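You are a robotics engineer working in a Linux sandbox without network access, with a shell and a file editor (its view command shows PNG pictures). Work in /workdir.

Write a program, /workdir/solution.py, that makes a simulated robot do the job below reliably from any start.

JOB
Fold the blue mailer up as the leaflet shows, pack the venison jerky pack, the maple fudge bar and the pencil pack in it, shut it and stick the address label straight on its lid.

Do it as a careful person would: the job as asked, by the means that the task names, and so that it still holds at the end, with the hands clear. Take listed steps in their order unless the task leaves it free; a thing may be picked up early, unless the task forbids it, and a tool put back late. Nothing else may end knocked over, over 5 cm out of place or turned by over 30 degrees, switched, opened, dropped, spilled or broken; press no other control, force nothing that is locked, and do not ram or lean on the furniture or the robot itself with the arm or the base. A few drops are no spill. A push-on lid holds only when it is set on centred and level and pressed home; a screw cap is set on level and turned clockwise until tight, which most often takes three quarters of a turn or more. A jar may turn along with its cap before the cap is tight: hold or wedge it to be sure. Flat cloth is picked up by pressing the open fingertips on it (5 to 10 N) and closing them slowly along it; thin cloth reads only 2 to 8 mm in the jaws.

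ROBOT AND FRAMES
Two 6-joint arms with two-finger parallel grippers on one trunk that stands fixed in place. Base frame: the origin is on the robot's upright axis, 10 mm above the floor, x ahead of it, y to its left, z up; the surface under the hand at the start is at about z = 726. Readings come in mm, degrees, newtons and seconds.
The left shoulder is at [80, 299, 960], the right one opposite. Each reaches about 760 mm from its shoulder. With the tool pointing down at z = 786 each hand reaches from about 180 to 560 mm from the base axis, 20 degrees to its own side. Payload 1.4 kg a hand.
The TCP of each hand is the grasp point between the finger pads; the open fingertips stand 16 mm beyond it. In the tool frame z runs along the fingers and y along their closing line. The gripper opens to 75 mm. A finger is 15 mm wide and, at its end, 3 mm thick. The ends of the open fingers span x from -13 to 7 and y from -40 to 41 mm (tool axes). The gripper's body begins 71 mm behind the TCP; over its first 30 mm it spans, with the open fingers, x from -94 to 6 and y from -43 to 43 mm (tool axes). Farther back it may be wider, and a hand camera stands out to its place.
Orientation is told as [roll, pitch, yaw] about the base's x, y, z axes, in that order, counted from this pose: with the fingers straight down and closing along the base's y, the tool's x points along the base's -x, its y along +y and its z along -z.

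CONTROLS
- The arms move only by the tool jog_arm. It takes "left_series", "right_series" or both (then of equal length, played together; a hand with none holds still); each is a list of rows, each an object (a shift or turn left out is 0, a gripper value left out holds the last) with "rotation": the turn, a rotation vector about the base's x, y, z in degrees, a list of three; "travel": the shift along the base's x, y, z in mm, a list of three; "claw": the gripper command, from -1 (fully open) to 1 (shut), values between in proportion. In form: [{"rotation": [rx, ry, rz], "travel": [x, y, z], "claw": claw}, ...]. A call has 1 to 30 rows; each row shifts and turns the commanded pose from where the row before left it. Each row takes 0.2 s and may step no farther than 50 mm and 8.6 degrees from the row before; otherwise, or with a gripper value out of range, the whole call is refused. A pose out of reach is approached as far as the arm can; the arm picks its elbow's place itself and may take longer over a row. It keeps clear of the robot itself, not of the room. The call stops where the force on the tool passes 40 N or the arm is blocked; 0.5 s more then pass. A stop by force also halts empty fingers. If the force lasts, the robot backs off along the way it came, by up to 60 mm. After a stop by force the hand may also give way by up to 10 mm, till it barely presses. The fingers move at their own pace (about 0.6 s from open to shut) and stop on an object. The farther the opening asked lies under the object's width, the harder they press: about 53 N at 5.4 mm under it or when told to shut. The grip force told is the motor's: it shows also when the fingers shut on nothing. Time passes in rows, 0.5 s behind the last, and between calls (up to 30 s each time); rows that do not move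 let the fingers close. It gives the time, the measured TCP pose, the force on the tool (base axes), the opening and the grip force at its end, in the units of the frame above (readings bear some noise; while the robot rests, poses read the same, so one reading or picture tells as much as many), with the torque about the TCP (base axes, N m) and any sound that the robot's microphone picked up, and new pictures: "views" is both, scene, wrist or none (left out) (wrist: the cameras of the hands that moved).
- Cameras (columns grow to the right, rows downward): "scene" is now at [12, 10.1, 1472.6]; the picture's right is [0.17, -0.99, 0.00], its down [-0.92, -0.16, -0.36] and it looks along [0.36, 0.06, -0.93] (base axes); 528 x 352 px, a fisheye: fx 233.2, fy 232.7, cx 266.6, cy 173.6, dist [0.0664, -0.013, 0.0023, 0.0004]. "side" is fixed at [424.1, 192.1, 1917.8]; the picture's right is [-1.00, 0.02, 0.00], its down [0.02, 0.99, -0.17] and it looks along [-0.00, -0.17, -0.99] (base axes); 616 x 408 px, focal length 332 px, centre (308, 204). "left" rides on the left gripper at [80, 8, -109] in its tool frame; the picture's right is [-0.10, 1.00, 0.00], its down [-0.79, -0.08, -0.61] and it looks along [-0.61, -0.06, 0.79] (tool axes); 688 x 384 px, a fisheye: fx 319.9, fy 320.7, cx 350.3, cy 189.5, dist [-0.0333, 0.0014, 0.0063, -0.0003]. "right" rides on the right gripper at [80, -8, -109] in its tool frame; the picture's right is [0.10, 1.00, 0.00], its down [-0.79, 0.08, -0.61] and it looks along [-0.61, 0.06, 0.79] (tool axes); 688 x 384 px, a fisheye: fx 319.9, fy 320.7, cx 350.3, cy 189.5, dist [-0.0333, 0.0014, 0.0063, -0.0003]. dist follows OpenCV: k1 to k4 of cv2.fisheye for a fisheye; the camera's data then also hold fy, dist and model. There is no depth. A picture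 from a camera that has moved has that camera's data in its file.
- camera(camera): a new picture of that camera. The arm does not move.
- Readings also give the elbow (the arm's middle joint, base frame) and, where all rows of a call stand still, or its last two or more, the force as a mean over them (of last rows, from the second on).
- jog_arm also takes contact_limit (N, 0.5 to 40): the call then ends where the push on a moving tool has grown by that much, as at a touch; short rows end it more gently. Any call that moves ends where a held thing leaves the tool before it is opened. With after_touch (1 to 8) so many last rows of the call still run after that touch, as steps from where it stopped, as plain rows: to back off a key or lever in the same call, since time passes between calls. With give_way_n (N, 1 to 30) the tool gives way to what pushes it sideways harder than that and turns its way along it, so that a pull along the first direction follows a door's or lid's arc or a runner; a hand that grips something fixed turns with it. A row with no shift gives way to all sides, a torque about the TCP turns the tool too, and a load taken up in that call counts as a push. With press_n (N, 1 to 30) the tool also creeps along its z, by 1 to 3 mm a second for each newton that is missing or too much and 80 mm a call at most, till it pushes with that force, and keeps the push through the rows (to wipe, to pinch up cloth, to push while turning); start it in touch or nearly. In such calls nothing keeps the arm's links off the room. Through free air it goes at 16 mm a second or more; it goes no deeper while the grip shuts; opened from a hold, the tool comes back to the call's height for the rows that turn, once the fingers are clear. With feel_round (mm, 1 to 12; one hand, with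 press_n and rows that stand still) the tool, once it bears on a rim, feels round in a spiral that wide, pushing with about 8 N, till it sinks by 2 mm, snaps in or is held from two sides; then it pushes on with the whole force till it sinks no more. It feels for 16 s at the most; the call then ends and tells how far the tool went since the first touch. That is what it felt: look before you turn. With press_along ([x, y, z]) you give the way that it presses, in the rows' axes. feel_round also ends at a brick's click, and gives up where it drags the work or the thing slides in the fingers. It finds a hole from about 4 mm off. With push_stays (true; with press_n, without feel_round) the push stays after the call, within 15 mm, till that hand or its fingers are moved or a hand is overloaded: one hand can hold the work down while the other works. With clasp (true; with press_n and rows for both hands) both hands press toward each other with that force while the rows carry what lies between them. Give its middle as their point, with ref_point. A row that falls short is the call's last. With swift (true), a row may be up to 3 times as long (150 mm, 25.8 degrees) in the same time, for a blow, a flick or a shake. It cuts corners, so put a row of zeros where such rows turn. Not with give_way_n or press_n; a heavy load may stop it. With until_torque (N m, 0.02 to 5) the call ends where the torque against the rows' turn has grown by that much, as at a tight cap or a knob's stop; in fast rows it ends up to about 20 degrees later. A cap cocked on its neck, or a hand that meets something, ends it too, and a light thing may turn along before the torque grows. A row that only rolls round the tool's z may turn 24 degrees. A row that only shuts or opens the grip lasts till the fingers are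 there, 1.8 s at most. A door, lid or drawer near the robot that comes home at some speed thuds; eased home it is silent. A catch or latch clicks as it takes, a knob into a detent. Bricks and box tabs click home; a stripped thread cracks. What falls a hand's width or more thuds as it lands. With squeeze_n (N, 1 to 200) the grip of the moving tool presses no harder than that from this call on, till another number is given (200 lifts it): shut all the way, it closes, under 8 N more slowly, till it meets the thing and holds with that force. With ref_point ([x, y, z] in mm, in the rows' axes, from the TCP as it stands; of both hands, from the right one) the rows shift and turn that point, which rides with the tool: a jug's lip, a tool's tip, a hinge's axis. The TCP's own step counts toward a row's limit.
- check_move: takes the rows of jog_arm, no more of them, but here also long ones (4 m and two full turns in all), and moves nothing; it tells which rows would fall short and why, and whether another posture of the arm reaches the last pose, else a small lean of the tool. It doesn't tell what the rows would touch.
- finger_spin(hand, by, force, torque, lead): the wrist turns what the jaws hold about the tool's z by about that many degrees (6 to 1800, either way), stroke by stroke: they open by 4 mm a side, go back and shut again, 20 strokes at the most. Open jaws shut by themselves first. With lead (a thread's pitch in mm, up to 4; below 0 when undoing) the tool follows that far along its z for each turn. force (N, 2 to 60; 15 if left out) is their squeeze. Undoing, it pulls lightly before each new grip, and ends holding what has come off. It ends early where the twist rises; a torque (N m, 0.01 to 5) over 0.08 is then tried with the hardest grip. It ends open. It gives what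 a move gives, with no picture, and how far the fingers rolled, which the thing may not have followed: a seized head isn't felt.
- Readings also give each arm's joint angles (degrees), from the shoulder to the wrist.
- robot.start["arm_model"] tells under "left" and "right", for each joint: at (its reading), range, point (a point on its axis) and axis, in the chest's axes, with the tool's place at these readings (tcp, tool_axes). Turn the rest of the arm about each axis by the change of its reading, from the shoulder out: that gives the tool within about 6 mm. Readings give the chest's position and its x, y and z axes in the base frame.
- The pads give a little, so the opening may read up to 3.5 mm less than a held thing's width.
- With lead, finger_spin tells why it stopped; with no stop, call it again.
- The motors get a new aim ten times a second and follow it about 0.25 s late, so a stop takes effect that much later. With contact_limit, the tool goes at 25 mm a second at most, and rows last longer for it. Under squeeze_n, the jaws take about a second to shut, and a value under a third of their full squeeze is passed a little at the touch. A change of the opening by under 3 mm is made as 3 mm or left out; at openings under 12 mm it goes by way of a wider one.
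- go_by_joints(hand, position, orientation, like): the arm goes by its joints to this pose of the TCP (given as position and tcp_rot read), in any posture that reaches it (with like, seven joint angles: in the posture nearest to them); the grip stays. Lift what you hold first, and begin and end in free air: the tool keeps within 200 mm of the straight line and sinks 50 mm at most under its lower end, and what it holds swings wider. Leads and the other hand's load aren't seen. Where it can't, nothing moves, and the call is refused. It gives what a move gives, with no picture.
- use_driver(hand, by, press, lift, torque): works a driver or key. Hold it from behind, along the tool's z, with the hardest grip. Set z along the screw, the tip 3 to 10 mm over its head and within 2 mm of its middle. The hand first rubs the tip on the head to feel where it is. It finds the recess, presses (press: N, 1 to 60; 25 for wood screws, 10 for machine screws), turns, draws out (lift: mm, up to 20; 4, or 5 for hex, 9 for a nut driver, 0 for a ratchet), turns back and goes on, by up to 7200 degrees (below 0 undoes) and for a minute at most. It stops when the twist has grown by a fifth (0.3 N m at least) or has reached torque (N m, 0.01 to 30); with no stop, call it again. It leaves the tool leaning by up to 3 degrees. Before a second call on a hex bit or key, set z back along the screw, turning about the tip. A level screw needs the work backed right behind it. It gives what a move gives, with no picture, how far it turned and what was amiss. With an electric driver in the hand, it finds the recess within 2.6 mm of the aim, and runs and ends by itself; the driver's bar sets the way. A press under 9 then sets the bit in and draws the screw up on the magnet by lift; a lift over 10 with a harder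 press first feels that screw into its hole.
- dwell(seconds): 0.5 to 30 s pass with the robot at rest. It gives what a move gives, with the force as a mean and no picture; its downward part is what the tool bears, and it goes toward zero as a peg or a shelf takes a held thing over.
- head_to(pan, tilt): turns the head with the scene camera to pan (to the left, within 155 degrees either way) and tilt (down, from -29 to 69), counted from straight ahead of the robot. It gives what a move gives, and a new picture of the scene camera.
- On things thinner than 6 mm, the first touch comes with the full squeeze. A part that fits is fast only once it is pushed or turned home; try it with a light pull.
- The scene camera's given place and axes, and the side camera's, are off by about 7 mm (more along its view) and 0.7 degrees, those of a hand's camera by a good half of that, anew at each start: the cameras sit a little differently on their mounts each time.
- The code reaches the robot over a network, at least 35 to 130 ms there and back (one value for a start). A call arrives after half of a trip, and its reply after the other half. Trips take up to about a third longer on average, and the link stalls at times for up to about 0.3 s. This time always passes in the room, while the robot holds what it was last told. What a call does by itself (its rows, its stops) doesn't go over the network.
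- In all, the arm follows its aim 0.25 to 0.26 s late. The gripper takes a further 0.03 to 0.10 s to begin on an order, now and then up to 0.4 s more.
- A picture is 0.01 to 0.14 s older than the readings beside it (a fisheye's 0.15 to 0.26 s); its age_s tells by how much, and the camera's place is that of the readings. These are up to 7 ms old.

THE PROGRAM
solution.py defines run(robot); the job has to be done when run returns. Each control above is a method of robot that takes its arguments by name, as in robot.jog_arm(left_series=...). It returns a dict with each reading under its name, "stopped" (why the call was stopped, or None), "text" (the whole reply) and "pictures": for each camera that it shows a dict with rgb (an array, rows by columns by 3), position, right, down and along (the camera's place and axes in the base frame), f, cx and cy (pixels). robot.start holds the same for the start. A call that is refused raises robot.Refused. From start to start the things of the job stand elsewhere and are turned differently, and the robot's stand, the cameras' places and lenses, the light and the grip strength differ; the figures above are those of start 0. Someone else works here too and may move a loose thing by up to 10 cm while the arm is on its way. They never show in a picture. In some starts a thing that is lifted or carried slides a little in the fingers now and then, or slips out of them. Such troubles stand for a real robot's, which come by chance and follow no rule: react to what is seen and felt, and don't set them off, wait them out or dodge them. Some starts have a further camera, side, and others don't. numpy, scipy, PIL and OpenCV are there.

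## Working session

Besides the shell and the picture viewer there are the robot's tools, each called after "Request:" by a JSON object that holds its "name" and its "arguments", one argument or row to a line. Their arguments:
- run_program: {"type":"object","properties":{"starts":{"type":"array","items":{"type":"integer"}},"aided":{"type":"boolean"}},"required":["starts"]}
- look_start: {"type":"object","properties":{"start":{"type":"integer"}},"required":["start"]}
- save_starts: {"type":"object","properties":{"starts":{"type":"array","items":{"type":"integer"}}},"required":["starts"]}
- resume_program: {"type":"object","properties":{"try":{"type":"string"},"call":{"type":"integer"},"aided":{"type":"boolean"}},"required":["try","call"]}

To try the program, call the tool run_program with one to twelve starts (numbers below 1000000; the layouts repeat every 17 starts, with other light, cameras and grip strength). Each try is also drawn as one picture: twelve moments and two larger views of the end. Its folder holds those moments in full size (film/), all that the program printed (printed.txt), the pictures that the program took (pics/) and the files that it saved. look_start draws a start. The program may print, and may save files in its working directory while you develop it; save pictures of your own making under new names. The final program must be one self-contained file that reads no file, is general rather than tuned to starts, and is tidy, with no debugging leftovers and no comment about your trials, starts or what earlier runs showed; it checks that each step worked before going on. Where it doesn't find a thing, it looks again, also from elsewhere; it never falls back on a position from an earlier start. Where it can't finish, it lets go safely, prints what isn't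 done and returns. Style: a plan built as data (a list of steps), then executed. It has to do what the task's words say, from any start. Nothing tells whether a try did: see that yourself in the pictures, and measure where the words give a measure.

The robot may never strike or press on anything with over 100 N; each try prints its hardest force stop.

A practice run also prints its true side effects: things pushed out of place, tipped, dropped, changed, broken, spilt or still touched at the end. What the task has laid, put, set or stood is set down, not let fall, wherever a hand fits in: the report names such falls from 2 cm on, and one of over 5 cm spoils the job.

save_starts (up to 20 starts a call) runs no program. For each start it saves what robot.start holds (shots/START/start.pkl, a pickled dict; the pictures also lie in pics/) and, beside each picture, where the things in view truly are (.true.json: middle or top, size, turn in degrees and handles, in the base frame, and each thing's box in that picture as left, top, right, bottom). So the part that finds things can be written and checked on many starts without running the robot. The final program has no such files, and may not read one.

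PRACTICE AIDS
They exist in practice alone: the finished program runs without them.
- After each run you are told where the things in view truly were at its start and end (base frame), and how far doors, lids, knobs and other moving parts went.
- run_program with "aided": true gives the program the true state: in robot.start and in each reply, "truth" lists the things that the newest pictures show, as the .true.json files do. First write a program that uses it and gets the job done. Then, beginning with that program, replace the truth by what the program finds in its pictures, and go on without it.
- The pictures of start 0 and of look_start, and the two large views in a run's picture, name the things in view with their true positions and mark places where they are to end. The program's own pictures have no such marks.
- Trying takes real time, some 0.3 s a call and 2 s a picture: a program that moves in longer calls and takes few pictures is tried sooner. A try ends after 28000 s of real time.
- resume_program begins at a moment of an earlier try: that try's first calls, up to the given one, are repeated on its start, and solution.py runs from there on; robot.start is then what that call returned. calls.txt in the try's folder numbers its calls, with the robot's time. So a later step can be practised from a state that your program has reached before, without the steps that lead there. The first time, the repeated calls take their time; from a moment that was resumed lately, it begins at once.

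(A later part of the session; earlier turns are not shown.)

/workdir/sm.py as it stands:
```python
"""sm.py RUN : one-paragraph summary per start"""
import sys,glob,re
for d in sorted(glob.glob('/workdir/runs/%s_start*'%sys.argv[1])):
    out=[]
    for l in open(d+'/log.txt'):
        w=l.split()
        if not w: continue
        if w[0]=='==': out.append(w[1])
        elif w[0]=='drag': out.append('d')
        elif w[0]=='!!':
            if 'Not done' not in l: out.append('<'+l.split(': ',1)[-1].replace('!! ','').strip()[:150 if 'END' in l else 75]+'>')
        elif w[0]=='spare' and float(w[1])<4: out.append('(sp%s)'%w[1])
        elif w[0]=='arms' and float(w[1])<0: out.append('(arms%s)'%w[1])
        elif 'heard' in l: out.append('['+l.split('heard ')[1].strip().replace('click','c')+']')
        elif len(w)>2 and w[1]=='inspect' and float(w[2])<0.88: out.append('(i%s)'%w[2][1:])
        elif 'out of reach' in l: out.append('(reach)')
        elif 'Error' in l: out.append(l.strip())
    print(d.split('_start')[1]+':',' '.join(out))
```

Request:
{"name": "run_program", "arguments": {
  "starts": [34,35,46,50,37,38,39,40],
  "aided": true
}}

```text
start 34: the program ran to its end; ended at 1019 s after 513 calls; force stops 0; side effects: none; picture: runs/080_start34/film.png
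truly, at the start (base frame, mm): blue mailer middle [344.0, 66.0, 741.0], turned -126.0 degrees; venison jerky pack middle [338.0, 408.0, 752.0], turned -72.0 degrees; blue mailer inside top [347.0, 64.0, 743.0], turned -126.0 degrees; maple fudge bar middle [415.0, 430.0, 752.0], turned -74.0 degrees; pencil pack middle [492.0, 452.0, 752.0], turned -76.0 degrees; address label middle [300.0, -380.0, 815.0], turned -94.0 degrees; blue mailer right outer wall middle [265.0, -43.0, 741.0], turned to -0.0 degrees (shut 90.0, open 0.0); treat tray middle [415.0, 430.0, 744.0], turned -74.0 degrees; blue mailer right wall top middle [241.0, -76.0, 741.0], turned to 0.0 degrees (shut 90.0, open 0.0); blue mailer right front ear middle [196.0, 23.0, 741.0], turned to -0.0 degrees (shut 90.0, open 0.0); blue mailer right inner wall middle [218.0, -107.0, 741.0], turned to 0.0 degrees (shut 90.0, open 0.0); blue mailer right back ear middle [349.0, -87.0, 741.0], turned to 0.0 degrees (shut 90.0, open 0.0); blue mailer front wall middle [266.0, 122.0, 741.0], turned to 0.0 degrees (shut 90.0, open 0.0); blue mailer left front ear middle [338.0, 220.0, 741.0], turned to -0.0 degrees (shut 90.0, open 0.0); blue mailer back wall middle [421.0, 10.0, 741.0], turned to -0.0 degrees (shut 90.0, open 0.0); blue mailer left inner wall middle [469.0, 240.0, 741.0], turned to 0.0 degrees (shut 90.0, open 0.0)
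truly, at the end (base frame, mm): blue mailer middle [370.0, -17.0, 741.0], turned -74.0 degrees; venison jerky pack middle [379.0, -10.0, 751.0], turned 105.0 degrees; blue mailer inside top [374.0, -16.0, 743.0], turned -74.0 degrees; maple fudge bar middle [378.0, -11.0, 767.0], turned 105.0 degrees; pencil pack middle [377.0, -10.0, 783.0], turned 105.0 degrees; address label middle [372.0, -38.0, 814.0], turned -76.0 degrees; label feeder middle [340.0, -383.0, 777.0], turned -94.0 degrees; blue mailer left wall top middle [344.0, 75.0, 814.0], turned to 91.3 degrees (shut 90.0, open 0.0); blue mailer right wall top middle [396.0, -108.0, 814.0], turned to 91.0 degrees (shut 90.0, open 0.0); blue mailer right front ear middle [365.0, -117.0, 777.0], turned to 89.5 degrees (shut 90.0, open 0.0); blue mailer left back ear middle [375.0, 83.0, 776.0], turned to 89.5 degrees (shut 90.0, open 0.0); blue mailer left outer wall middle [343.0, 78.0, 778.0], turned to 89.6 degrees (shut 90.0, open 0.0); blue mailer left lid wing middle [348.0, 68.0, 785.0], turned to 89.2 degrees (shut 90.0, open 0.0); blue mailer left inner wall middle [345.0, 71.0, 778.0], turned to 88.1 degrees (shut 90.0, open 0.0); blue mailer right outer wall middle [397.0, -112.0, 778.0], turned to 89.6 degrees (shut 90.0, open 0.0); blue mailer right lid wing middle [396.0, -100.0, 785.0], turned to 89.2 degrees (shut 90.0, open 0.0)
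truly, parts that move: blue mailer right outer wall turns from 90 (shut) to 0 (open) degrees: -0 at the start, -0 to 90.3 on the way, 89.6 at the end; blue mailer right wall top turns from 90 (shut) to 0 (open) degrees: 0 at the start, 0 to 98.9 on the way, 91 at the end; blue mailer right front ear turns from 90 (shut) to 0 (open) degrees: -0 at the start, -17.2 to 143.3 on the way, 89.5 at the end; blue mailer right inner wall turns from 90 (shut) to 0 (open) degrees: 0 at the start, 0 to 108.1 on the way, 88.5 at the end; blue mailer right back ear turns from 90 (shut) to 0 (open) degrees: 0 at the start, 0 to 146 on the way, 89.5 at the end; blue mailer front wall turns from 90 (shut) to 0 (open) degrees: 0 at the start, 0 to 142.8 on the way, 89.4 at the end; blue mailer left front ear turns from 90 (shut) to 0 (open) degrees: -0 at the start, -17.2 to 144 on the way, 89.5 at the end; blue mailer back wall turns from 90 (shut) to 0 (open) degrees: -0 at the start, -0 to 91.1 on the way, 90.9 at the end

start 35: the program ran to its end; ended at 1040 s after 517 calls; force stops 0; side effects: none; picture: runs/080_start35/film.png
truly, at the start (base frame, mm): blue mailer middle [377.0, -14.0, 740.0], turned -138.0 degrees; venison jerky pack middle [362.0, 382.0, 750.0], turned -142.0 degrees; blue mailer inside top [380.0, -17.0, 741.0], turned -138.0 degrees; maple fudge bar middle [410.0, 317.0, 750.0], turned -144.0 degrees; pencil pack middle [457.0, 253.0, 750.0], turned -146.0 degrees; address label middle [345.0, -442.0, 813.0], turned -89.0 degrees; blue mailer right outer wall middle [277.0, -105.0, 740.0], turned to -0.0 degrees (shut 90.0, open 0.0); blue mailer right back ear middle [351.0, -166.0, 740.0], turned to 0.0 degrees (shut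 90.0, open 0.0); blue mailer right wall top middle [248.0, -132.0, 740.0], turned to 0.0 degrees (shut 90.0, open 0.0); blue mailer right front ear middle [224.0, -26.0, 740.0], turned to -0.0 degrees (shut 90.0, open 0.0); blue mailer back wall middle [441.0, -85.0, 740.0], turned to -0.0 degrees (shut 90.0, open 0.0); blue mailer right inner wall middle [219.0, -158.0, 740.0], turned to 0.0 degrees (shut 90.0, open 0.0); blue mailer front wall middle [313.0, 56.0, 740.0], turned to 0.0 degrees (shut 90.0, open 0.0); blue mailer right lid wing middle [420.0, -231.0, 740.0], turned to 0.0 degrees (shut 90.0, open 0.0); blue mailer left front ear middle [404.0, 137.0, 740.0], turned to -0.0 degrees (shut 90.0, open 0.0); blue mailer lid middle [505.0, -155.0, 740.0], turned to -0.0 degrees (shut 90.0, open 0.0)
truly, at the end (base frame, mm): blue mailer middle [406.0, -26.0, 740.0], turned -84.0 degrees; venison jerky pack middle [415.0, -22.0, 749.0], turned 96.0 degrees; blue mailer inside top [410.0, -26.0, 741.0], turned -84.0 degrees; maple fudge bar middle [413.0, -25.0, 765.0], turned 96.0 degrees; pencil pack middle [414.0, -24.0, 781.0], turned 96.0 degrees; address label middle [408.0, -52.0, 812.0], turned -85.0 degrees; treat tray middle [410.0, 317.0, 743.0], turned -144.0 degrees; blue mailer left wall top middle [395.0, 68.0, 812.0], turned to 93.2 degrees (shut 90.0, open 0.0); label feeder middle [386.0, -442.0, 776.0], turned -89.0 degrees; blue mailer right wall top middle [416.0, -121.0, 813.0], turned to 90.7 degrees (shut 90.0, open 0.0); blue mailer left outer wall middle [395.0, 71.0, 776.0], turned to 89.6 degrees (shut 90.0, open 0.0); blue mailer left lid wing middle [398.0, 61.0, 783.0], turned to 89.2 degrees (shut 90.0, open 0.0); blue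 mailer left inner wall middle [396.0, 64.0, 776.0], turned to 86.2 degrees (shut 90.0, open 0.0); blue mailer left front ear middle [362.0, 64.0, 775.0], turned to 89.5 degrees (shut 90.0, open 0.0); blue mailer left back ear middle [427.0, 72.0, 774.0], turned to 89.5 degrees (shut 90.0, open 0.0); blue mailer right front ear middle [384.0, -125.0, 775.0], turned to 89.5 degrees (shut 90.0, open 0.0)
truly, parts that move: blue mailer right outer wall turns from 90 (shut) to 0 (open) degrees: -0 at the start, -0.3 to 90.3 on the way, 89.6 at the end; blue mailer right back ear turns from 90 (shut) to 0 (open) degrees: 0 at the start, 0 to 147.4 on the way, 89.5 at the end; blue mailer right wall top turns from 90 (shut) to 0 (open) degrees: 0 at the start, 0 to 99.2 on the way, 90.7 at the end; blue mailer right front ear turns from 90 (shut) to 0 (open) degrees: -0 at the start, -48.7 to 143.4 on the way, 89.5 at the end; blue mailer back wall turns from 90 (shut) to 0 (open) degrees: -0 at the start, -0 to 92.3 on the way, 91 at the end; blue mailer right inner wall turns from 90 (shut) to 0 (open) degrees: 0 at the start, 0 to 106.5 on the way, 88.7 at the end; blue mailer front wall turns from 90 (shut) to 0 (open) degrees: 0 at the start, 0 to 152.4 on the way, 89.3 at the end; blue mailer right lid wing turns from 90 (shut) to 0 (open) degrees: 0 at the start, -1.5 to 93 on the way, 89.2 at the end

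start 46: the program ran to its end; ended at 879 s after 481 calls; force stops 0; side effects: camp box is still touched; picture: runs/080_start46/film.png
truly, at the start (base frame, mm): blue mailer middle [262.0, -180.0, 732.0], turned -84.0 degrees; venison jerky pack middle [415.0, 198.0, 743.0], turned -14.0 degrees; blue mailer inside top [266.0, -179.0, 734.0], turned -84.0 degrees; maple fudge bar middle [437.0, 275.0, 743.0], turned -16.0 degrees; pencil pack middle [460.0, 352.0, 743.0], turned -18.0 degrees; address label middle [295.0, -488.0, 806.0], turned -96.0 degrees; blue mailer back wall middle [357.0, -169.0, 732.0], turned to -0.0 degrees (shut 90.0, open 0.0); blue mailer right back ear middle [369.0, -290.0, 732.0], turned to 0.0 degrees (shut 90.0, open 0.0); blue mailer lid middle [450.0, -158.0, 732.0], turned to -0.0 degrees (shut 90.0, open 0.0); blue mailer right outer wall middle [277.0, -314.0, 732.0], turned to -0.0 degrees (shut 90.0, open 0.0); blue mailer right lid wing middle [463.0, -272.0, 732.0], turned to 0.0 degrees (shut 90.0, open 0.0); blue mailer left back ear middle [342.0, -48.0, 732.0], turned to 0.0 degrees (shut 90.0, open 0.0); blue mailer left inner wall middle [238.0, 33.0, 732.0], turned to 0.0 degrees (shut 90.0, open 0.0); blue mailer right wall top middle [281.0, -353.0, 732.0], turned to 0.0 degrees (shut 90.0, open 0.0); blue mailer front wall middle [167.0, -190.0, 732.0], turned to 0.0 degrees (shut 90.0, open 0.0); blue mailer left wall top middle [242.0, -6.0, 732.0], turned to 0.0 degrees (shut 90.0, open 0.0)
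truly, at the end (base frame, mm): blue mailer middle [293.0, -123.0, 732.0], turned -59.0 degrees; venison jerky pack middle [415.0, 198.0, 743.0], turned -14.0 degrees; blue mailer inside top [297.0, -121.0, 734.0], turned -59.0 degrees; maple fudge bar middle [437.0, 275.0, 743.0], turned -16.0 degrees; pencil pack middle [460.0, 352.0, 743.0], turned -18.0 degrees; address label middle [295.0, -488.0, 806.0], turned -96.0 degrees; blue mailer back wall middle [376.0, -74.0, 732.0], turned to 0.0 degrees (shut 90.0, open 0.0); blue mailer right front ear middle [276.0, -275.0, 741.0], turned to 0.0 degrees (shut 90.0, open 0.0); blue mailer left back ear middle [312.0, 29.0, 733.0], turned to 0.0 degrees (shut 90.0, open 0.0); blue mailer front wall middle [213.0, -171.0, 741.0], turned to 13.8 degrees (shut 90.0, open 0.0); blue mailer left outer wall middle [224.0, -7.0, 732.0], turned to 0.0 degrees (shut 90.0, open 0.0); blue mailer right outer wall middle [363.0, -239.0, 732.0], turned to -0.0 degrees (shut 90.0, open 0.0); blue mailer left wall top middle [204.0, 27.0, 733.0], turned to 0.1 degrees (shut 90.0, open 0.0); blue mailer lid middle [456.0, -26.0, 732.0], turned to -0.0 degrees (shut 90.0, open 0.0); blue mailer right wall top middle [383.0, -273.0, 733.0], turned to 0.1 degrees (shut 90.0, open 0.0); blue mailer left front ear middle [151.0, -67.0, 741.0], turned to 0.0 degrees (shut 90.0, open 0.0)
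truly, parts that move: blue mailer back wall turns from 90 (shut) to 0 (open) degrees: -0 at the start, -0 to -0 on the way, 0 at the end; blue mailer right back ear turns from 90 (shut) to 0 (open) degrees: 0 at the start, 0 to 0 on the way, 0 at the end; blue mailer lid turns from 90 (shut) to 0 (open) degrees: -0 at the start, -0 to -0 on the way, -0 at the end; blue mailer right outer wall turns from 90 (shut) to 0 (open) degrees: -0 at the start, -0 to -0 on the way, -0 at the end; blue mailer right lid wing turns from 90 (shut) to 0 (open) degrees: 0 at the start, 0 to 0 on the way, 0 at the end; blue mailer left back ear turns from 90 (shut) to 0 (open) degrees: 0 at the start, 0 to 0 on the way, 0 at the end; blue mailer left inner wall turns from 90 (shut) to 0 (open) degrees: 0 at the start, 0 to 0 on the way, 0 at the end; blue mailer right wall top turns from 90 (shut) to 0 (open) degrees: 0 at the start, 0 to 0.2 on the way, 0.1 at the end

start 50: the program ran to its end; ended at 1245 s after 630 calls; force stops 1, the hardest at 42 N; side effects: none; picture: runs/080_start50/film.png
truly, at the start (base frame, mm): blue mailer middle [315.0, -69.0, 742.0], turned -73.0 degrees; venison jerky pack middle [536.0, 314.0, 752.0], turned 75.0 degrees; blue mailer inside top [319.0, -68.0, 743.0], turned -73.0 degrees; maple fudge bar middle [460.0, 337.0, 752.0], turned 73.0 degrees; pencil pack middle [383.0, 360.0, 752.0], turned 71.0 degrees; address label middle [352.0, -402.0, 815.0], turned -104.0 degrees; blue mailer front wall middle [224.0, -98.0, 742.0], turned to 0.0 degrees (shut 90.0, open 0.0); blue mailer left front ear middle [189.0, 19.0, 742.0], turned to -0.0 degrees (shut 90.0, open 0.0); blue mailer left outer wall middle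 [275.0, 60.0, 742.0], turned to -0.0 degrees (shut 90.0, open 0.0); blue mailer right front ear middle [261.0, -213.0, 742.0], turned to -0.0 degrees (shut 90.0, open 0.0); blue mailer back wall middle [406.0, -41.0, 742.0], turned to -0.0 degrees (shut 90.0, open 0.0); blue mailer right outer wall middle [355.0, -198.0, 742.0], turned to -0.0 degrees (shut 90.0, open 0.0); blue mailer left wall top middle [263.0, 98.0, 742.0], turned to 0.0 degrees (shut 90.0, open 0.0); blue mailer left back ear middle [369.0, 75.0, 742.0], turned to 0.0 degrees (shut 90.0, open 0.0); blue mailer right wall top middle [367.0, -236.0, 742.0], turned to 0.0 degrees (shut 90.0, open 0.0); blue mailer right back ear middle [441.0, -157.0, 742.0], turned to 0.0 degrees (shut 90.0, open 0.0)
truly, at the end (base frame, mm): blue mailer middle [375.0, -69.0, 742.0], turned -58.0 degrees; venison jerky pack middle [376.0, -68.0, 751.0], turned -63.0 degrees; blue mailer inside top [379.0, -67.0, 743.0], turned -58.0 degrees; maple fudge bar middle [376.0, -67.0, 767.0], turned -63.0 degrees; pencil pack middle [374.0, -65.0, 783.0], turned -64.0 degrees; address label middle [382.0, -83.0, 814.0], turned -58.0 degrees; label feeder middle [390.0, -412.0, 778.0], turned -103.0 degrees; blue mailer left wall top middle [325.0, 12.0, 815.0], turned to 93.9 degrees (shut 90.0, open 0.0); blue mailer left back ear middle [352.0, 29.0, 777.0], turned to 89.5 degrees (shut 90.0, open 0.0); blue mailer right wall top middle [426.0, -149.0, 815.0], turned to 90.8 degrees (shut 90.0, open 0.0); blue mailer right front ear middle [398.0, -167.0, 777.0], turned to 89.5 degrees (shut 90.0, open 0.0); blue mailer left outer wall middle [323.0, 15.0, 779.0], turned to 89.6 degrees (shut 90.0, open 0.0);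 blue mailer left lid wing middle [330.0, 6.0, 785.0], turned to 89.1 degrees (shut 90.0, open 0.0); blue mailer left inner wall middle [327.0, 9.0, 778.0], turned to 85.6 degrees (shut 90.0, open 0.0); treat tray middle [460.0, 337.0, 745.0], turned 73.0 degrees; blue mailer right outer wall middle [428.0, -152.0, 779.0], turned to 89.6 degrees (shut 90.0, open 0.0)
truly, parts that move: blue mailer front wall turns from 90 (shut) to 0 (open) degrees: 0 at the start, 0 to 158.2 on the way, 89.3 at the end; blue mailer left front ear turns from 90 (shut) to 0 (open) degrees: -0 at the start, -68 to 143.1 on the way, 89.5 at the end; blue mailer left outer wall turns from 90 (shut) to 0 (open) degrees: -0 at the start, -0 to 90.3 on the way, 89.6 at the end; blue mailer right front ear turns from 90 (shut) to 0 (open) degrees: -0 at the start, -68 to 143 on the way, 89.5 at the end; blue mailer back wall turns from 90 (shut) to 0 (open) degrees: -0 at the start, -0 to 92.3 on the way, 91 at the end; blue mailer right outer wall turns from 90 (shut) to 0 (open) degrees: -0 at the start, -0.3 to 90.3 on the way, 89.6 at the end; blue mailer left wall top turns from 90 (shut) to 0 (open) degrees: 0 at the start, 0 to 95 on the way, 93.9 at the end; blue mailer left back ear turns from 90 (shut) to 0 (open) degrees: 0 at the start, 0 to 148.4 on the way, 89.5 at the end

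start 37: the program ran to its end; ended at 930 s after 476 calls; force stops 0; side effects: none; picture: runs/080_start37/film.png
truly, at the start (base frame, mm): blue mailer middle [375.0, 26.0, 742.0], turned -102.0 degrees; venison jerky pack middle [339.0, 407.0, 752.0], turned -55.0 degrees; blue mailer inside top [379.0, 25.0, 743.0], turned -102.0 degrees; maple fudge bar middle [406.0, 450.0, 752.0], turned -57.0 degrees; pencil pack middle [473.0, 494.0, 752.0], turned -59.0 degrees; address label middle [373.0, -387.0, 815.0], turned -59.0 degrees; blue mailer front wall middle [282.0, 47.0, 742.0], turned to 0.0 degrees (shut 90.0, open 0.0); blue mailer right front ear middle [257.0, -72.0, 742.0], turned to -0.0 degrees (shut 90.0, open 0.0); blue mailer right outer wall middle [346.0, -106.0, 742.0], turned to -0.0 degrees (shut 90.0, open 0.0); blue mailer right wall top middle [337.0, -144.0, 742.0], turned to 0.0 degrees (shut 90.0, open 0.0); blue mailer left front ear middle [309.0, 165.0, 742.0], turned to -0.0 degrees (shut 90.0, open 0.0); blue mailer right inner wall middle [329.0, -183.0, 742.0], turned to 0.0 degrees (shut 90.0, open 0.0); blue mailer back wall middle [468.0, 6.0, 742.0], turned to -0.0 degrees (shut 90.0, open 0.0); blue mailer right back ear middle [441.0, -113.0, 742.0], turned to 0.0 degrees (shut 90.0, open 0.0); blue mailer left outer wall middle [404.0, 158.0, 742.0], turned to -0.0 degrees (shut 90.0, open 0.0); treat tray middle [406.0, 450.0, 745.0], turned -57.0 degrees
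truly, at the end (base frame, mm): blue mailer middle [397.0, 15.0, 742.0], turned -80.0 degrees; venison jerky pack middle [406.0, 18.0, 751.0], turned 99.0 degrees; maple fudge bar middle [404.0, 18.0, 767.0], turned 99.0 degrees; pencil pack middle [402.0, 20.0, 783.0], turned 99.0 degrees; address label middle [402.0, -10.0, 814.0], turned -80.0 degrees; label feeder middle [407.0, -365.0, 778.0], turned -59.0 degrees; blue mailer left wall top middle [381.0, 109.0, 815.0], turned to 93.7 degrees (shut 90.0, open 0.0); blue mailer right wall top middle [414.0, -79.0, 815.0], turned to 90.6 degrees (shut 90.0, open 0.0); blue mailer left outer wall middle [380.0, 112.0, 779.0], turned to 89.7 degrees (shut 90.0, open 0.0); blue mailer left lid wing middle [383.0, 102.0, 785.0], turned to 88.8 degrees (shut 90.0, open 0.0); blue mailer left back ear middle [412.0, 114.0, 777.0], turned to 89.5 degrees (shut 90.0, open 0.0); blue mailer right front ear middle [382.0, -84.0, 777.0], turned to 89.5 degrees (shut 90.0, open 0.0); blue mailer left inner wall middle [381.0, 105.0, 779.0], turned to 86.1 degrees (shut 90.0, open 0.0); blue mailer left front ear middle [348.0, 103.0, 777.0], turned to 89.5 degrees (shut 90.0, open 0.0); blue mailer right outer wall middle [415.0, -82.0, 779.0], turned to 89.6 degrees (shut 90.0, open 0.0); blue mailer right lid wing middle [414.0, -71.0, 785.0], turned to 89.2 degrees (shut 90.0, open 0.0)
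truly, parts that move: blue mailer front wall turns from 90 (shut) to 0 (open) degrees: 0 at the start, 0 to 144.8 on the way, 89.3 at the end; blue mailer right front ear turns from 90 (shut) to 0 (open) degrees: -0 at the start, -22.5 to 143.3 on the way, 89.5 at the end; blue mailer right outer wall turns from 90 (shut) to 0 (open) degrees: -0 at the start, -0 to 90.3 on the way, 89.6 at the end; blue mailer right wall top turns from 90 (shut) to 0 (open) degrees: 0 at the start, 0 to 99.4 on the way, 90.6 at the end; blue mailer left front ear turns from 90 (shut) to 0 (open) degrees: -0 at the start, -22.5 to 143.7 on the way, 89.5 at the end; blue mailer right inner wall turns from 90 (shut) to 0 (open) degrees: 0 at the start, 0 to 104.8 on the way, 88.9 at the end; blue mailer back wall turns from 90 (shut) to 0 (open) degrees: -0 at the start, -0 to 91.1 on the way, 91 at the end; blue mailer right back ear turns from 90 (shut) to 0 (open) degrees: 0 at the start, 0 to 145.9 on the way, 89.5 at the end

start 38: the program ran to its end; ended at 1006 s after 497 calls; force stops 0; side effects: none; picture: runs/080_start38/film.png
truly, at the start (base frame, mm): blue mailer middle [418.0, 33.0, 742.0], turned -85.0 degrees; venison jerky pack middle [652.0, 446.0, 752.0], turned 113.0 degrees; blue mailer inside top [422.0, 34.0, 743.0], turned -85.0 degrees; maple fudge bar middle [577.0, 417.0, 752.0], turned 111.0 degrees; pencil pack middle [502.0, 389.0, 752.0], turned 109.0 degrees; address label middle [393.0, -334.0, 815.0], turned -126.0 degrees; label feeder middle [425.0, -358.0, 778.0], turned -126.0 degrees; blue mailer right inner wall middle [435.0, -180.0, 742.0], turned to 0.0 degrees (shut 90.0, open 0.0); blue mailer right wall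 top middle [432.0, -141.0, 742.0], turned to 0.0 degrees (shut 90.0, open 0.0); blue mailer right front ear middle [334.0, -95.0, 742.0], turned to -0.0 degrees (shut 90.0, open 0.0); blue mailer right outer wall middle [429.0, -101.0, 742.0], turned to -0.0 degrees (shut 90.0, open 0.0); treat tray middle [577.0, 417.0, 745.0], turned 111.0 degrees; blue mailer left inner wall middle [400.0, 247.0, 742.0], turned to 0.0 degrees (shut 90.0, open 0.0); blue mailer right back ear middle [522.0, -80.0, 742.0], turned to 0.0 degrees (shut 90.0, open 0.0)
truly, at the end (base frame, mm): blue mailer middle [512.0, -56.0, 742.0], turned -32.0 degrees; venison jerky pack middle [511.0, -48.0, 767.0], turned 147.0 degrees; blue mailer inside top [514.0, -53.0, 743.0], turned -32.0 degrees; maple fudge bar middle [514.0, -51.0, 751.0], turned 146.0 degrees; pencil pack middle [508.0, -48.0, 783.0], turned -33.0 degrees; address label middle [393.0, -334.0, 815.0], turned -126.0 degrees; label feeder middle [425.0, -358.0, 778.0], turned -126.0 degrees; blue mailer left lid wing middle [442.0, 6.0, 860.0], turned to 79.4 degrees (shut 90.0, open 0.0); blue mailer left wall top middle [431.0, -6.0, 815.0], turned to 82.5 degrees (shut 90.0, open 0.0); blue mailer left back ear middle [449.0, 22.0, 778.0], turned to 89.5 degrees (shut 90.0, open 0.0); blue mailer left outer wall middle [428.0, -4.0, 779.0], turned to 89.6 degrees (shut 90.0, open 0.0); blue mailer left inner wall middle [434.0, -8.0, 780.0], turned to 96.9 degrees (shut 90.0, open 0.0); blue mailer lid middle [534.0, -21.0, 869.0], turned to 20.9 degrees (shut 90.0, open 0.0); blue mailer tuck flap middle [506.0, -65.0, 924.0], turned to 67.5 degrees (shut 90.0, open 0.0); blue mailer front wall middle [480.0, -107.0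, 778.0], turned to 89.4 degrees (shut 90.0, open 0.0); blue mailer left front ear middle [414.0, -34.0, 777.0], turned to 89.5 degrees (shut 90.0, open 0.0)
truly, parts that move: blue mailer right inner wall turns from 90 (shut) to 0 (open) degrees: 0 at the start, 0 to 105.7 on the way, 86.7 at the end; blue mailer right wall top turns from 90 (shut) to 0 (open) degrees: 0 at the start, 0 to 99 on the way, 92.8 at the end; blue mailer right front ear turns from 90 (shut) to 0 (open) degrees: -0 at the start, -16.2 to 143.9 on the way, 89.5 at the end; blue mailer right outer wall turns from 90 (shut) to 0 (open) degrees: -0 at the start, -0 to 90.3 on the way, 89.6 at the end; blue mailer left inner wall turns from 90 (shut) to 0 (open) degrees: 0 at the start, 0 to 111.5 on the way, 96.9 at the end; blue mailer right back ear turns from 90 (shut) to 0 (open) degrees: 0 at the start, 0 to 146.7 on the way, 89.5 at the end; blue mailer left wall top turns from 90 (shut) to 0 (open) degrees: 0 at the start, 0 to 83.7 on the way, 82.5 at the end; blue mailer left front ear turns from 90 (shut) to 0 (open) degrees: -0 at the start, -16.2 to 143.7 on the way, 89.5 at the end

start 39: the program ran to its end; ended at 1000 s after 516 calls; force stops 0; side effects: none; picture: runs/080_start39/film.png
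truly, at the start (base frame, mm): blue mailer middle [339.0, -25.0, 743.0], turned -73.0 degrees; venison jerky pack middle [484.0, 369.0, 753.0], turned -4.0 degrees; blue mailer inside top [343.0, -24.0, 744.0], turned -73.0 degrees; maple fudge bar middle [492.0, 448.0, 753.0], turned -6.0 degrees; pencil pack middle [500.0, 528.0, 753.0], turned -8.0 degrees; address label middle [428.0, -342.0, 816.0], turned -65.0 degrees; blue mailer front wall middle [248.0, -53.0, 743.0], turned to 0.0 degrees (shut 90.0, open 0.0); blue mailer left front ear middle [213.0, 64.0, 743.0], turned to -0.0 degrees (shut 90.0, open 0.0); blue mailer right front ear middle [284.0, -168.0, 743.0], turned to -0.0 degrees (shut 90.0, open 0.0); blue mailer left outer wall middle [299.0, 104.0, 743.0], turned to -0.0 degrees (shut 90.0, open 0.0); blue mailer right outer wall middle [378.0, -154.0, 743.0], turned to -0.0 degrees (shut 90.0, open 0.0); blue mailer back wall middle [430.0, 3.0, 743.0], turned to -0.0 degrees (shut 90.0, open 0.0); blue mailer left wall top middle [288.0, 142.0, 743.0], turned to 0.0 degrees (shut 90.0, open 0.0); blue mailer right wall top middle [390.0, -192.0, 743.0], turned to 0.0 degrees (shut 90.0, open 0.0); blue mailer left back ear middle [393.0, 119.0, 743.0], turned to 0.0 degrees (shut 90.0, open 0.0); blue mailer right back ear middle [464.0, -113.0, 743.0], turned to 0.0 degrees (shut 90.0, open 0.0)
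truly, at the end (base frame, mm): blue mailer middle [367.0, -62.0, 743.0], turned -7.0 degrees; venison jerky pack middle [368.0, -49.0, 752.0], turned -7.0 degrees; maple fudge bar middle [369.0, -51.0, 768.0], turned -7.0 degrees; pencil pack middle [368.0, -49.0, 784.0], turned -7.0 degrees; address label middle [428.0, -342.0, 816.0], turned -65.0 degrees; label feeder middle [465.0, -326.0, 779.0], turned -65.0 degrees; blue mailer lid middle [372.0, -20.0, 870.0], turned to 18.5 degrees (shut 90.0, open 0.0); blue mailer left lid wing middle [268.0, -29.0, 863.0], turned to 54.8 degrees (shut 90.0, open 0.0); blue mailer tuck flap middle [366.0, -70.0, 926.0], turned to 69.8 degrees (shut 90.0, open 0.0); blue mailer front wall middle [361.0, -121.0, 779.0], turned to 89.7 degrees (shut 90.0, open 0.0); blue mailer back wall middle [374.0, -3.0, 779.0], turned to 89.2 degrees (shut 90.0, open 0.0); blue mailer left back ear middle [276.0, -18.0, 778.0], turned to 89.5 degrees (shut 90.0, open 0.0); blue mailer left wall top middle [273.0, -51.0, 816.0], turned to 90.6 degrees (shut 90.0, open 0.0); blue mailer right front ear middle [458.0, -105.0, 778.0], turned to 89.5 degrees (shut 90.0, open 0.0); blue mailer right lid wing middle [473.0, -51.0, 864.0], turned to 50.7 degrees (shut 90.0, open 0.0); blue mailer left front ear middle [269.0, -83.0, 778.0], turned to 89.5 degrees (shut 90.0, open 0.0)
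truly, parts that move: blue mailer front wall turns from 90 (shut) to 0 (open) degrees: 0 at the start, 0 to 158.2 on the way, 89.7 at the end; blue mailer left front ear turns from 90 (shut) to 0 (open) degrees: -0 at the start, -68.1 to 142.9 on the way, 89.5 at the end; blue mailer right front ear turns from 90 (shut) to 0 (open) degrees: -0 at the start, -68.1 to 142.9 on the way, 89.5 at the end; blue mailer left outer wall turns from 90 (shut) to 0 (open) degrees: -0 at the start, -0 to 90.3 on the way, 89.6 at the end; blue mailer right outer wall turns from 90 (shut) to 0 (open) degrees: -0 at the start, -0 to 90.3 on the way, 89.6 at the end; blue mailer back wall turns from 90 (shut) to 0 (open) degrees: -0 at the start, -0.1 to 91.1 on the way, 89.2 at the end; blue mailer left wall top turns from 90 (shut) to 0 (open) degrees: 0 at the start, 0 to 98.7 on the way, 90.6 at the end; blue mailer right wall top turns from 90 (shut) to 0 (open) degrees: 0 at the start, 0 to 99.1 on the way, 90.8 at the end

start 40: the program ran to its end; ended at 1164 s after 595 calls; force stops 0; side effects: none; picture: runs/080_start40/film.png
truly, at the start (base frame, mm): blue mailer middle [240.0, -170.0, 732.0], turned -107.0 degrees; venison jerky pack middle [407.0, 231.0, 743.0], turned -39.0 degrees; blue mailer inside top [244.0, -171.0, 734.0], turned -107.0 degrees; maple fudge bar middle [460.0, 291.0, 743.0], turned -41.0 degrees; pencil pack middle [513.0, 351.0, 743.0], turned -43.0 degrees; address label middle [293.0, -535.0, 806.0], turned -71.0 degrees; blue mailer back wall middle [331.0, -198.0, 732.0], turned to -0.0 degrees (shut 90.0, open 0.0); blue mailer lid middle [421.0, -227.0, 732.0], turned to -0.0 degrees (shut 90.0, open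 0.0); blue mailer left back ear middle [366.0, -82.0, 732.0], turned to 0.0 degrees (shut 90.0, open 0.0); blue mailer left lid wing middle [455.0, -118.0, 732.0], turned to 0.0 degrees (shut 90.0, open 0.0); blue mailer right back ear middle [293.0, -314.0, 732.0], turned to 0.0 degrees (shut 90.0, open 0.0); blue mailer left outer wall middle [281.0, -41.0, 732.0], turned to -0.0 degrees (shut 90.0, open 0.0); blue mailer right lid wing middle [386.0, -336.0, 732.0], turned to 0.0 degrees (shut 90.0, open 0.0); blue mailer tuck flap middle [507.0, -254.0, 732.0], turned to -0.0 degrees (shut 90.0, open 0.0); blue mailer left wall top middle [293.0, -3.0, 732.0], turned to 0.0 degrees (shut 90.0, open 0.0); blue mailer right outer wall middle [199.0, -298.0, 732.0], turned to -0.0 degrees (shut 90.0, open 0.0)
truly, at the end (base frame, mm): blue mailer middle [291.0, -87.0, 732.0], turned -6.0 degrees; venison jerky pack middle [301.0, -74.0, 742.0], turned -5.0 degrees; blue mailer inside top [292.0, -84.0, 734.0], turned -6.0 degrees; maple fudge bar middle [300.0, -75.0, 758.0], turned -5.0 degrees; pencil pack middle [300.0, -77.0, 774.0], turned -5.0 degrees; address label middle [293.0, -535.0, 806.0], turned -71.0 degrees; label feeder middle [331.0, -522.0, 768.0], turned -71.0 degrees; blue mailer lid middle [295.0, -47.0, 859.0], turned to 20.7 degrees (shut 90.0, open 0.0); treat tray middle [460.0, 291.0, 735.0], turned -41.0 degrees; blue mailer tuck flap middle [290.0, -99.0, 914.0], turned to 69.3 degrees (shut 90.0, open 0.0); blue mailer back wall middle [297.0, -28.0, 769.0], turned to 89.0 degrees (shut 90.0, open 0.0); blue mailer front wall middle [285.0, -147.0, 769.0], turned to 89.5 degrees (shut 90.0, open 0.0); blue mailer left lid wing middle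 [189.0, -55.0, 852.0], turned to 48.4 degrees (shut 90.0, open 0.0); blue mailer right lid wing middle [394.0, -78.0, 851.0], turned to 58.0 degrees (shut 90.0, open 0.0); blue mailer right back ear middle [389.0, -64.0, 768.0], turned to 89.5 degrees (shut 90.0, open 0.0); blue mailer left back ear middle [200.0, -45.0, 768.0], turned to 89.5 degrees (shut 90.0, open 0.0)
truly, parts that move: blue mailer back wall turns from 90 (shut) to 0 (open) degrees: -0 at the start, -0.1 to 92.3 on the way, 89 at the end; blue mailer lid turns from 90 (shut) to 0 (open) degrees: -0 at the start, -1.4 to 88.1 on the way, 20.7 at the end; blue mailer left back ear turns from 90 (shut) to 0 (open) degrees: 0 at the start, 0 to 146 on the way, 89.5 at the end; blue mailer left lid wing turns from 90 (shut) to 0 (open) degrees: 0 at the start, -2.8 to 94.8 on the way, 48.4 at the end; blue mailer right back ear turns from 90 (shut) to 0 (open) degrees: 0 at the start, 0 to 150.8 on the way, 89.5 at the end; blue mailer left outer wall turns from 90 (shut) to 0 (open) degrees: -0 at the start, -0 to 90.4 on the way, 89.6 at the end; blue mailer right lid wing turns from 90 (shut) to 0 (open) degrees: 0 at the start, -0.1 to 89.3 on the way, 58 at the end; blue mailer tuck flap turns from 90 (shut) to 0 (open) degrees: -0 at the start, -1.4 to 127.2 on the way, 69.3 at the end
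```

```bash
cd /workdir && python3 sm.py 080
```

```text
34: 0 1 2 d d 3 4 5 6 7 8 9 d [c, c] 11 [c, c] 13 14 15 16 d 17 18 19 19 19 21 <END t1019 clicks 2 ven[-4, 10, 10] y-1 t0 map[-3, 9, 26] y-1 t0 pen[-4, 8, 42] y-1 t0 add[20, -3, 73] y-2 t2>
35: 0 1 2 d d 3 4 5 6 7 d 8 9 d [c, c] 11 d [c, c] 13 14 15 16 d 17 18 19 19 21 <END t1040 clicks 2 ven[-3, 9, 9] y0 t0 map[0, 7, 25] y0 t0 pen[-1, 8, 41] y0 t0 add[26, 0, 72] y-1 t2>
37: 0 1 2 3 d 4 5 6 7 8 9 [c, c] 11 [c, c] 13 14 15 16 d 17 18 19 19 21 <END t930 clicks 2 ven[-1, 9, 9] y-1 t0 map[-1, 7, 25] y-1 t0 pen[-4, 5, 41] y-1 t0 add[25, 0, 72] y0 t2>
38: 0 1 d 2 3 4 5 6 7 8 9 [c, c] 11 d [c, c] 13 13 13 15 16 d 17 18 19 19 19 d <the mailer is not where it was> 19 d <the mailer is not where it was> 19 <halt>
39: 0 1 d (reach) <settle right 87 [-0.   1.6  0.2]> 2 2 3 4 d 5 5 6 7 8 9 d [c, c] (reach) <settle left 292 [-0.6  0.9 -0.9]> 11 [c, c] 13 14 15 16 d 17 18 19 19 19 d <the mailer is not where it was> 19 d <a pose is out of reach> 19 <halt>
40: 0 1 d d (sp3) (reach) (reach) <a pose was out of reach> (reach) (reach) (reach) (reach) <settle right 108 [-3.7  1.3  2.4]> 1 d (reach) (reach) (reach) (reach) (reach) (reach) (reach) (reach) (reach) (reach) (reach) (reach) (reach) (reach) (reach) <settle right 150 [-3.3  1.7 -3. ]> 2 d 2 3 d 4 d 5 6 7 8 9 d [c, c] 11 [c, c] 13 14 15 16 d 17 18 19 19 (i.85) 19 d <settle right 573 [ -9.2  33.1 -30.6]> <the mailer is not where it was> 19 d <a pose is out of reach> 19 <halt>
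46: 0 1 d d 2 d d d d d (sp-8) (reach) (reach) (reach) <a pose was out of reach> <settle right 199 [ 0.3  1.  -0.4]> 2 d d d d d (sp-8) (reach) (reach) (reach) <a pose was out of reach> <settle right 294 [ 0.6  0.5 -0.5]> 2 d d d d d (sp-8) (reach) (reach) (reach) (reach) <a pose was out of reach> <settle right 390 [ 1.4 -0.2 -1.2]> 2 d d d d d (sp-8) (reach) (reach) (reach) (reach) <a pose was out of reach> <halt>
50: 0 1 d (reach) (reach) <a pose was out of reach> (reach) (reach) <settle right 89 [-0.4 -0.7 -1.4]> 1 d (reach) <settle right 117 [-1.2 -1.4 -1.3]> 2 2 3 4 d 5 6 7 8 9 d [c, c] 11 [c, c] 13 14 15 16 d 17 18 19 19 d <stopped in row 8 (right hand): the force on the tool passed its limit at 42> <settle right 498 [  1.  -10.2   5.9]> 19 d <settle right 505 [-25.1  15.6 -16.2]> <the mailer is not where it was> 19 d d d d (sp3) 21 <END t1245 clicks 2 ven[0, 1, 9] y-5 t0 map[-1, 1, 25] y-5 t0 pen[-3, 1, 41] y-6 t0 add[15, -1, 72] y0 t2 liw=86>
```

```bash
cd /workdir && ls && wc -l src/*.py
```

```text
__pycache__
all.sh
cal.pkl
clut.py
dry.py
ed.py
exp
fake.py
fit0.py
fit1.py
fit2.py
fit3.py
fitc.py
fitc0.py
fitk.py
hand.py
kin.py
lay.py
lg.sh
mk.py
mk.sh
mont.py
pics
reach.py
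res.sh
runs
shots
show.py
sl.py
sm.py
solution.py
sr.py
src
st.py
start0
t0.py
t1.py
t2.py
t3.py
t4.py
t5.py
t6.py
t7.py
t8.py
t9.py
t9b.py
tp.py
tp2.py
tq.py
v
v_.py
vis0.py
zoom.py
   317 src/a_geom.py
   347 src/b_see.py
   289 src/c_move.py
   142 src/d_things.py
   447 src/e_job.py
   492 src/f_plan.py
   114 src/z_dev.py
  2148 total
```

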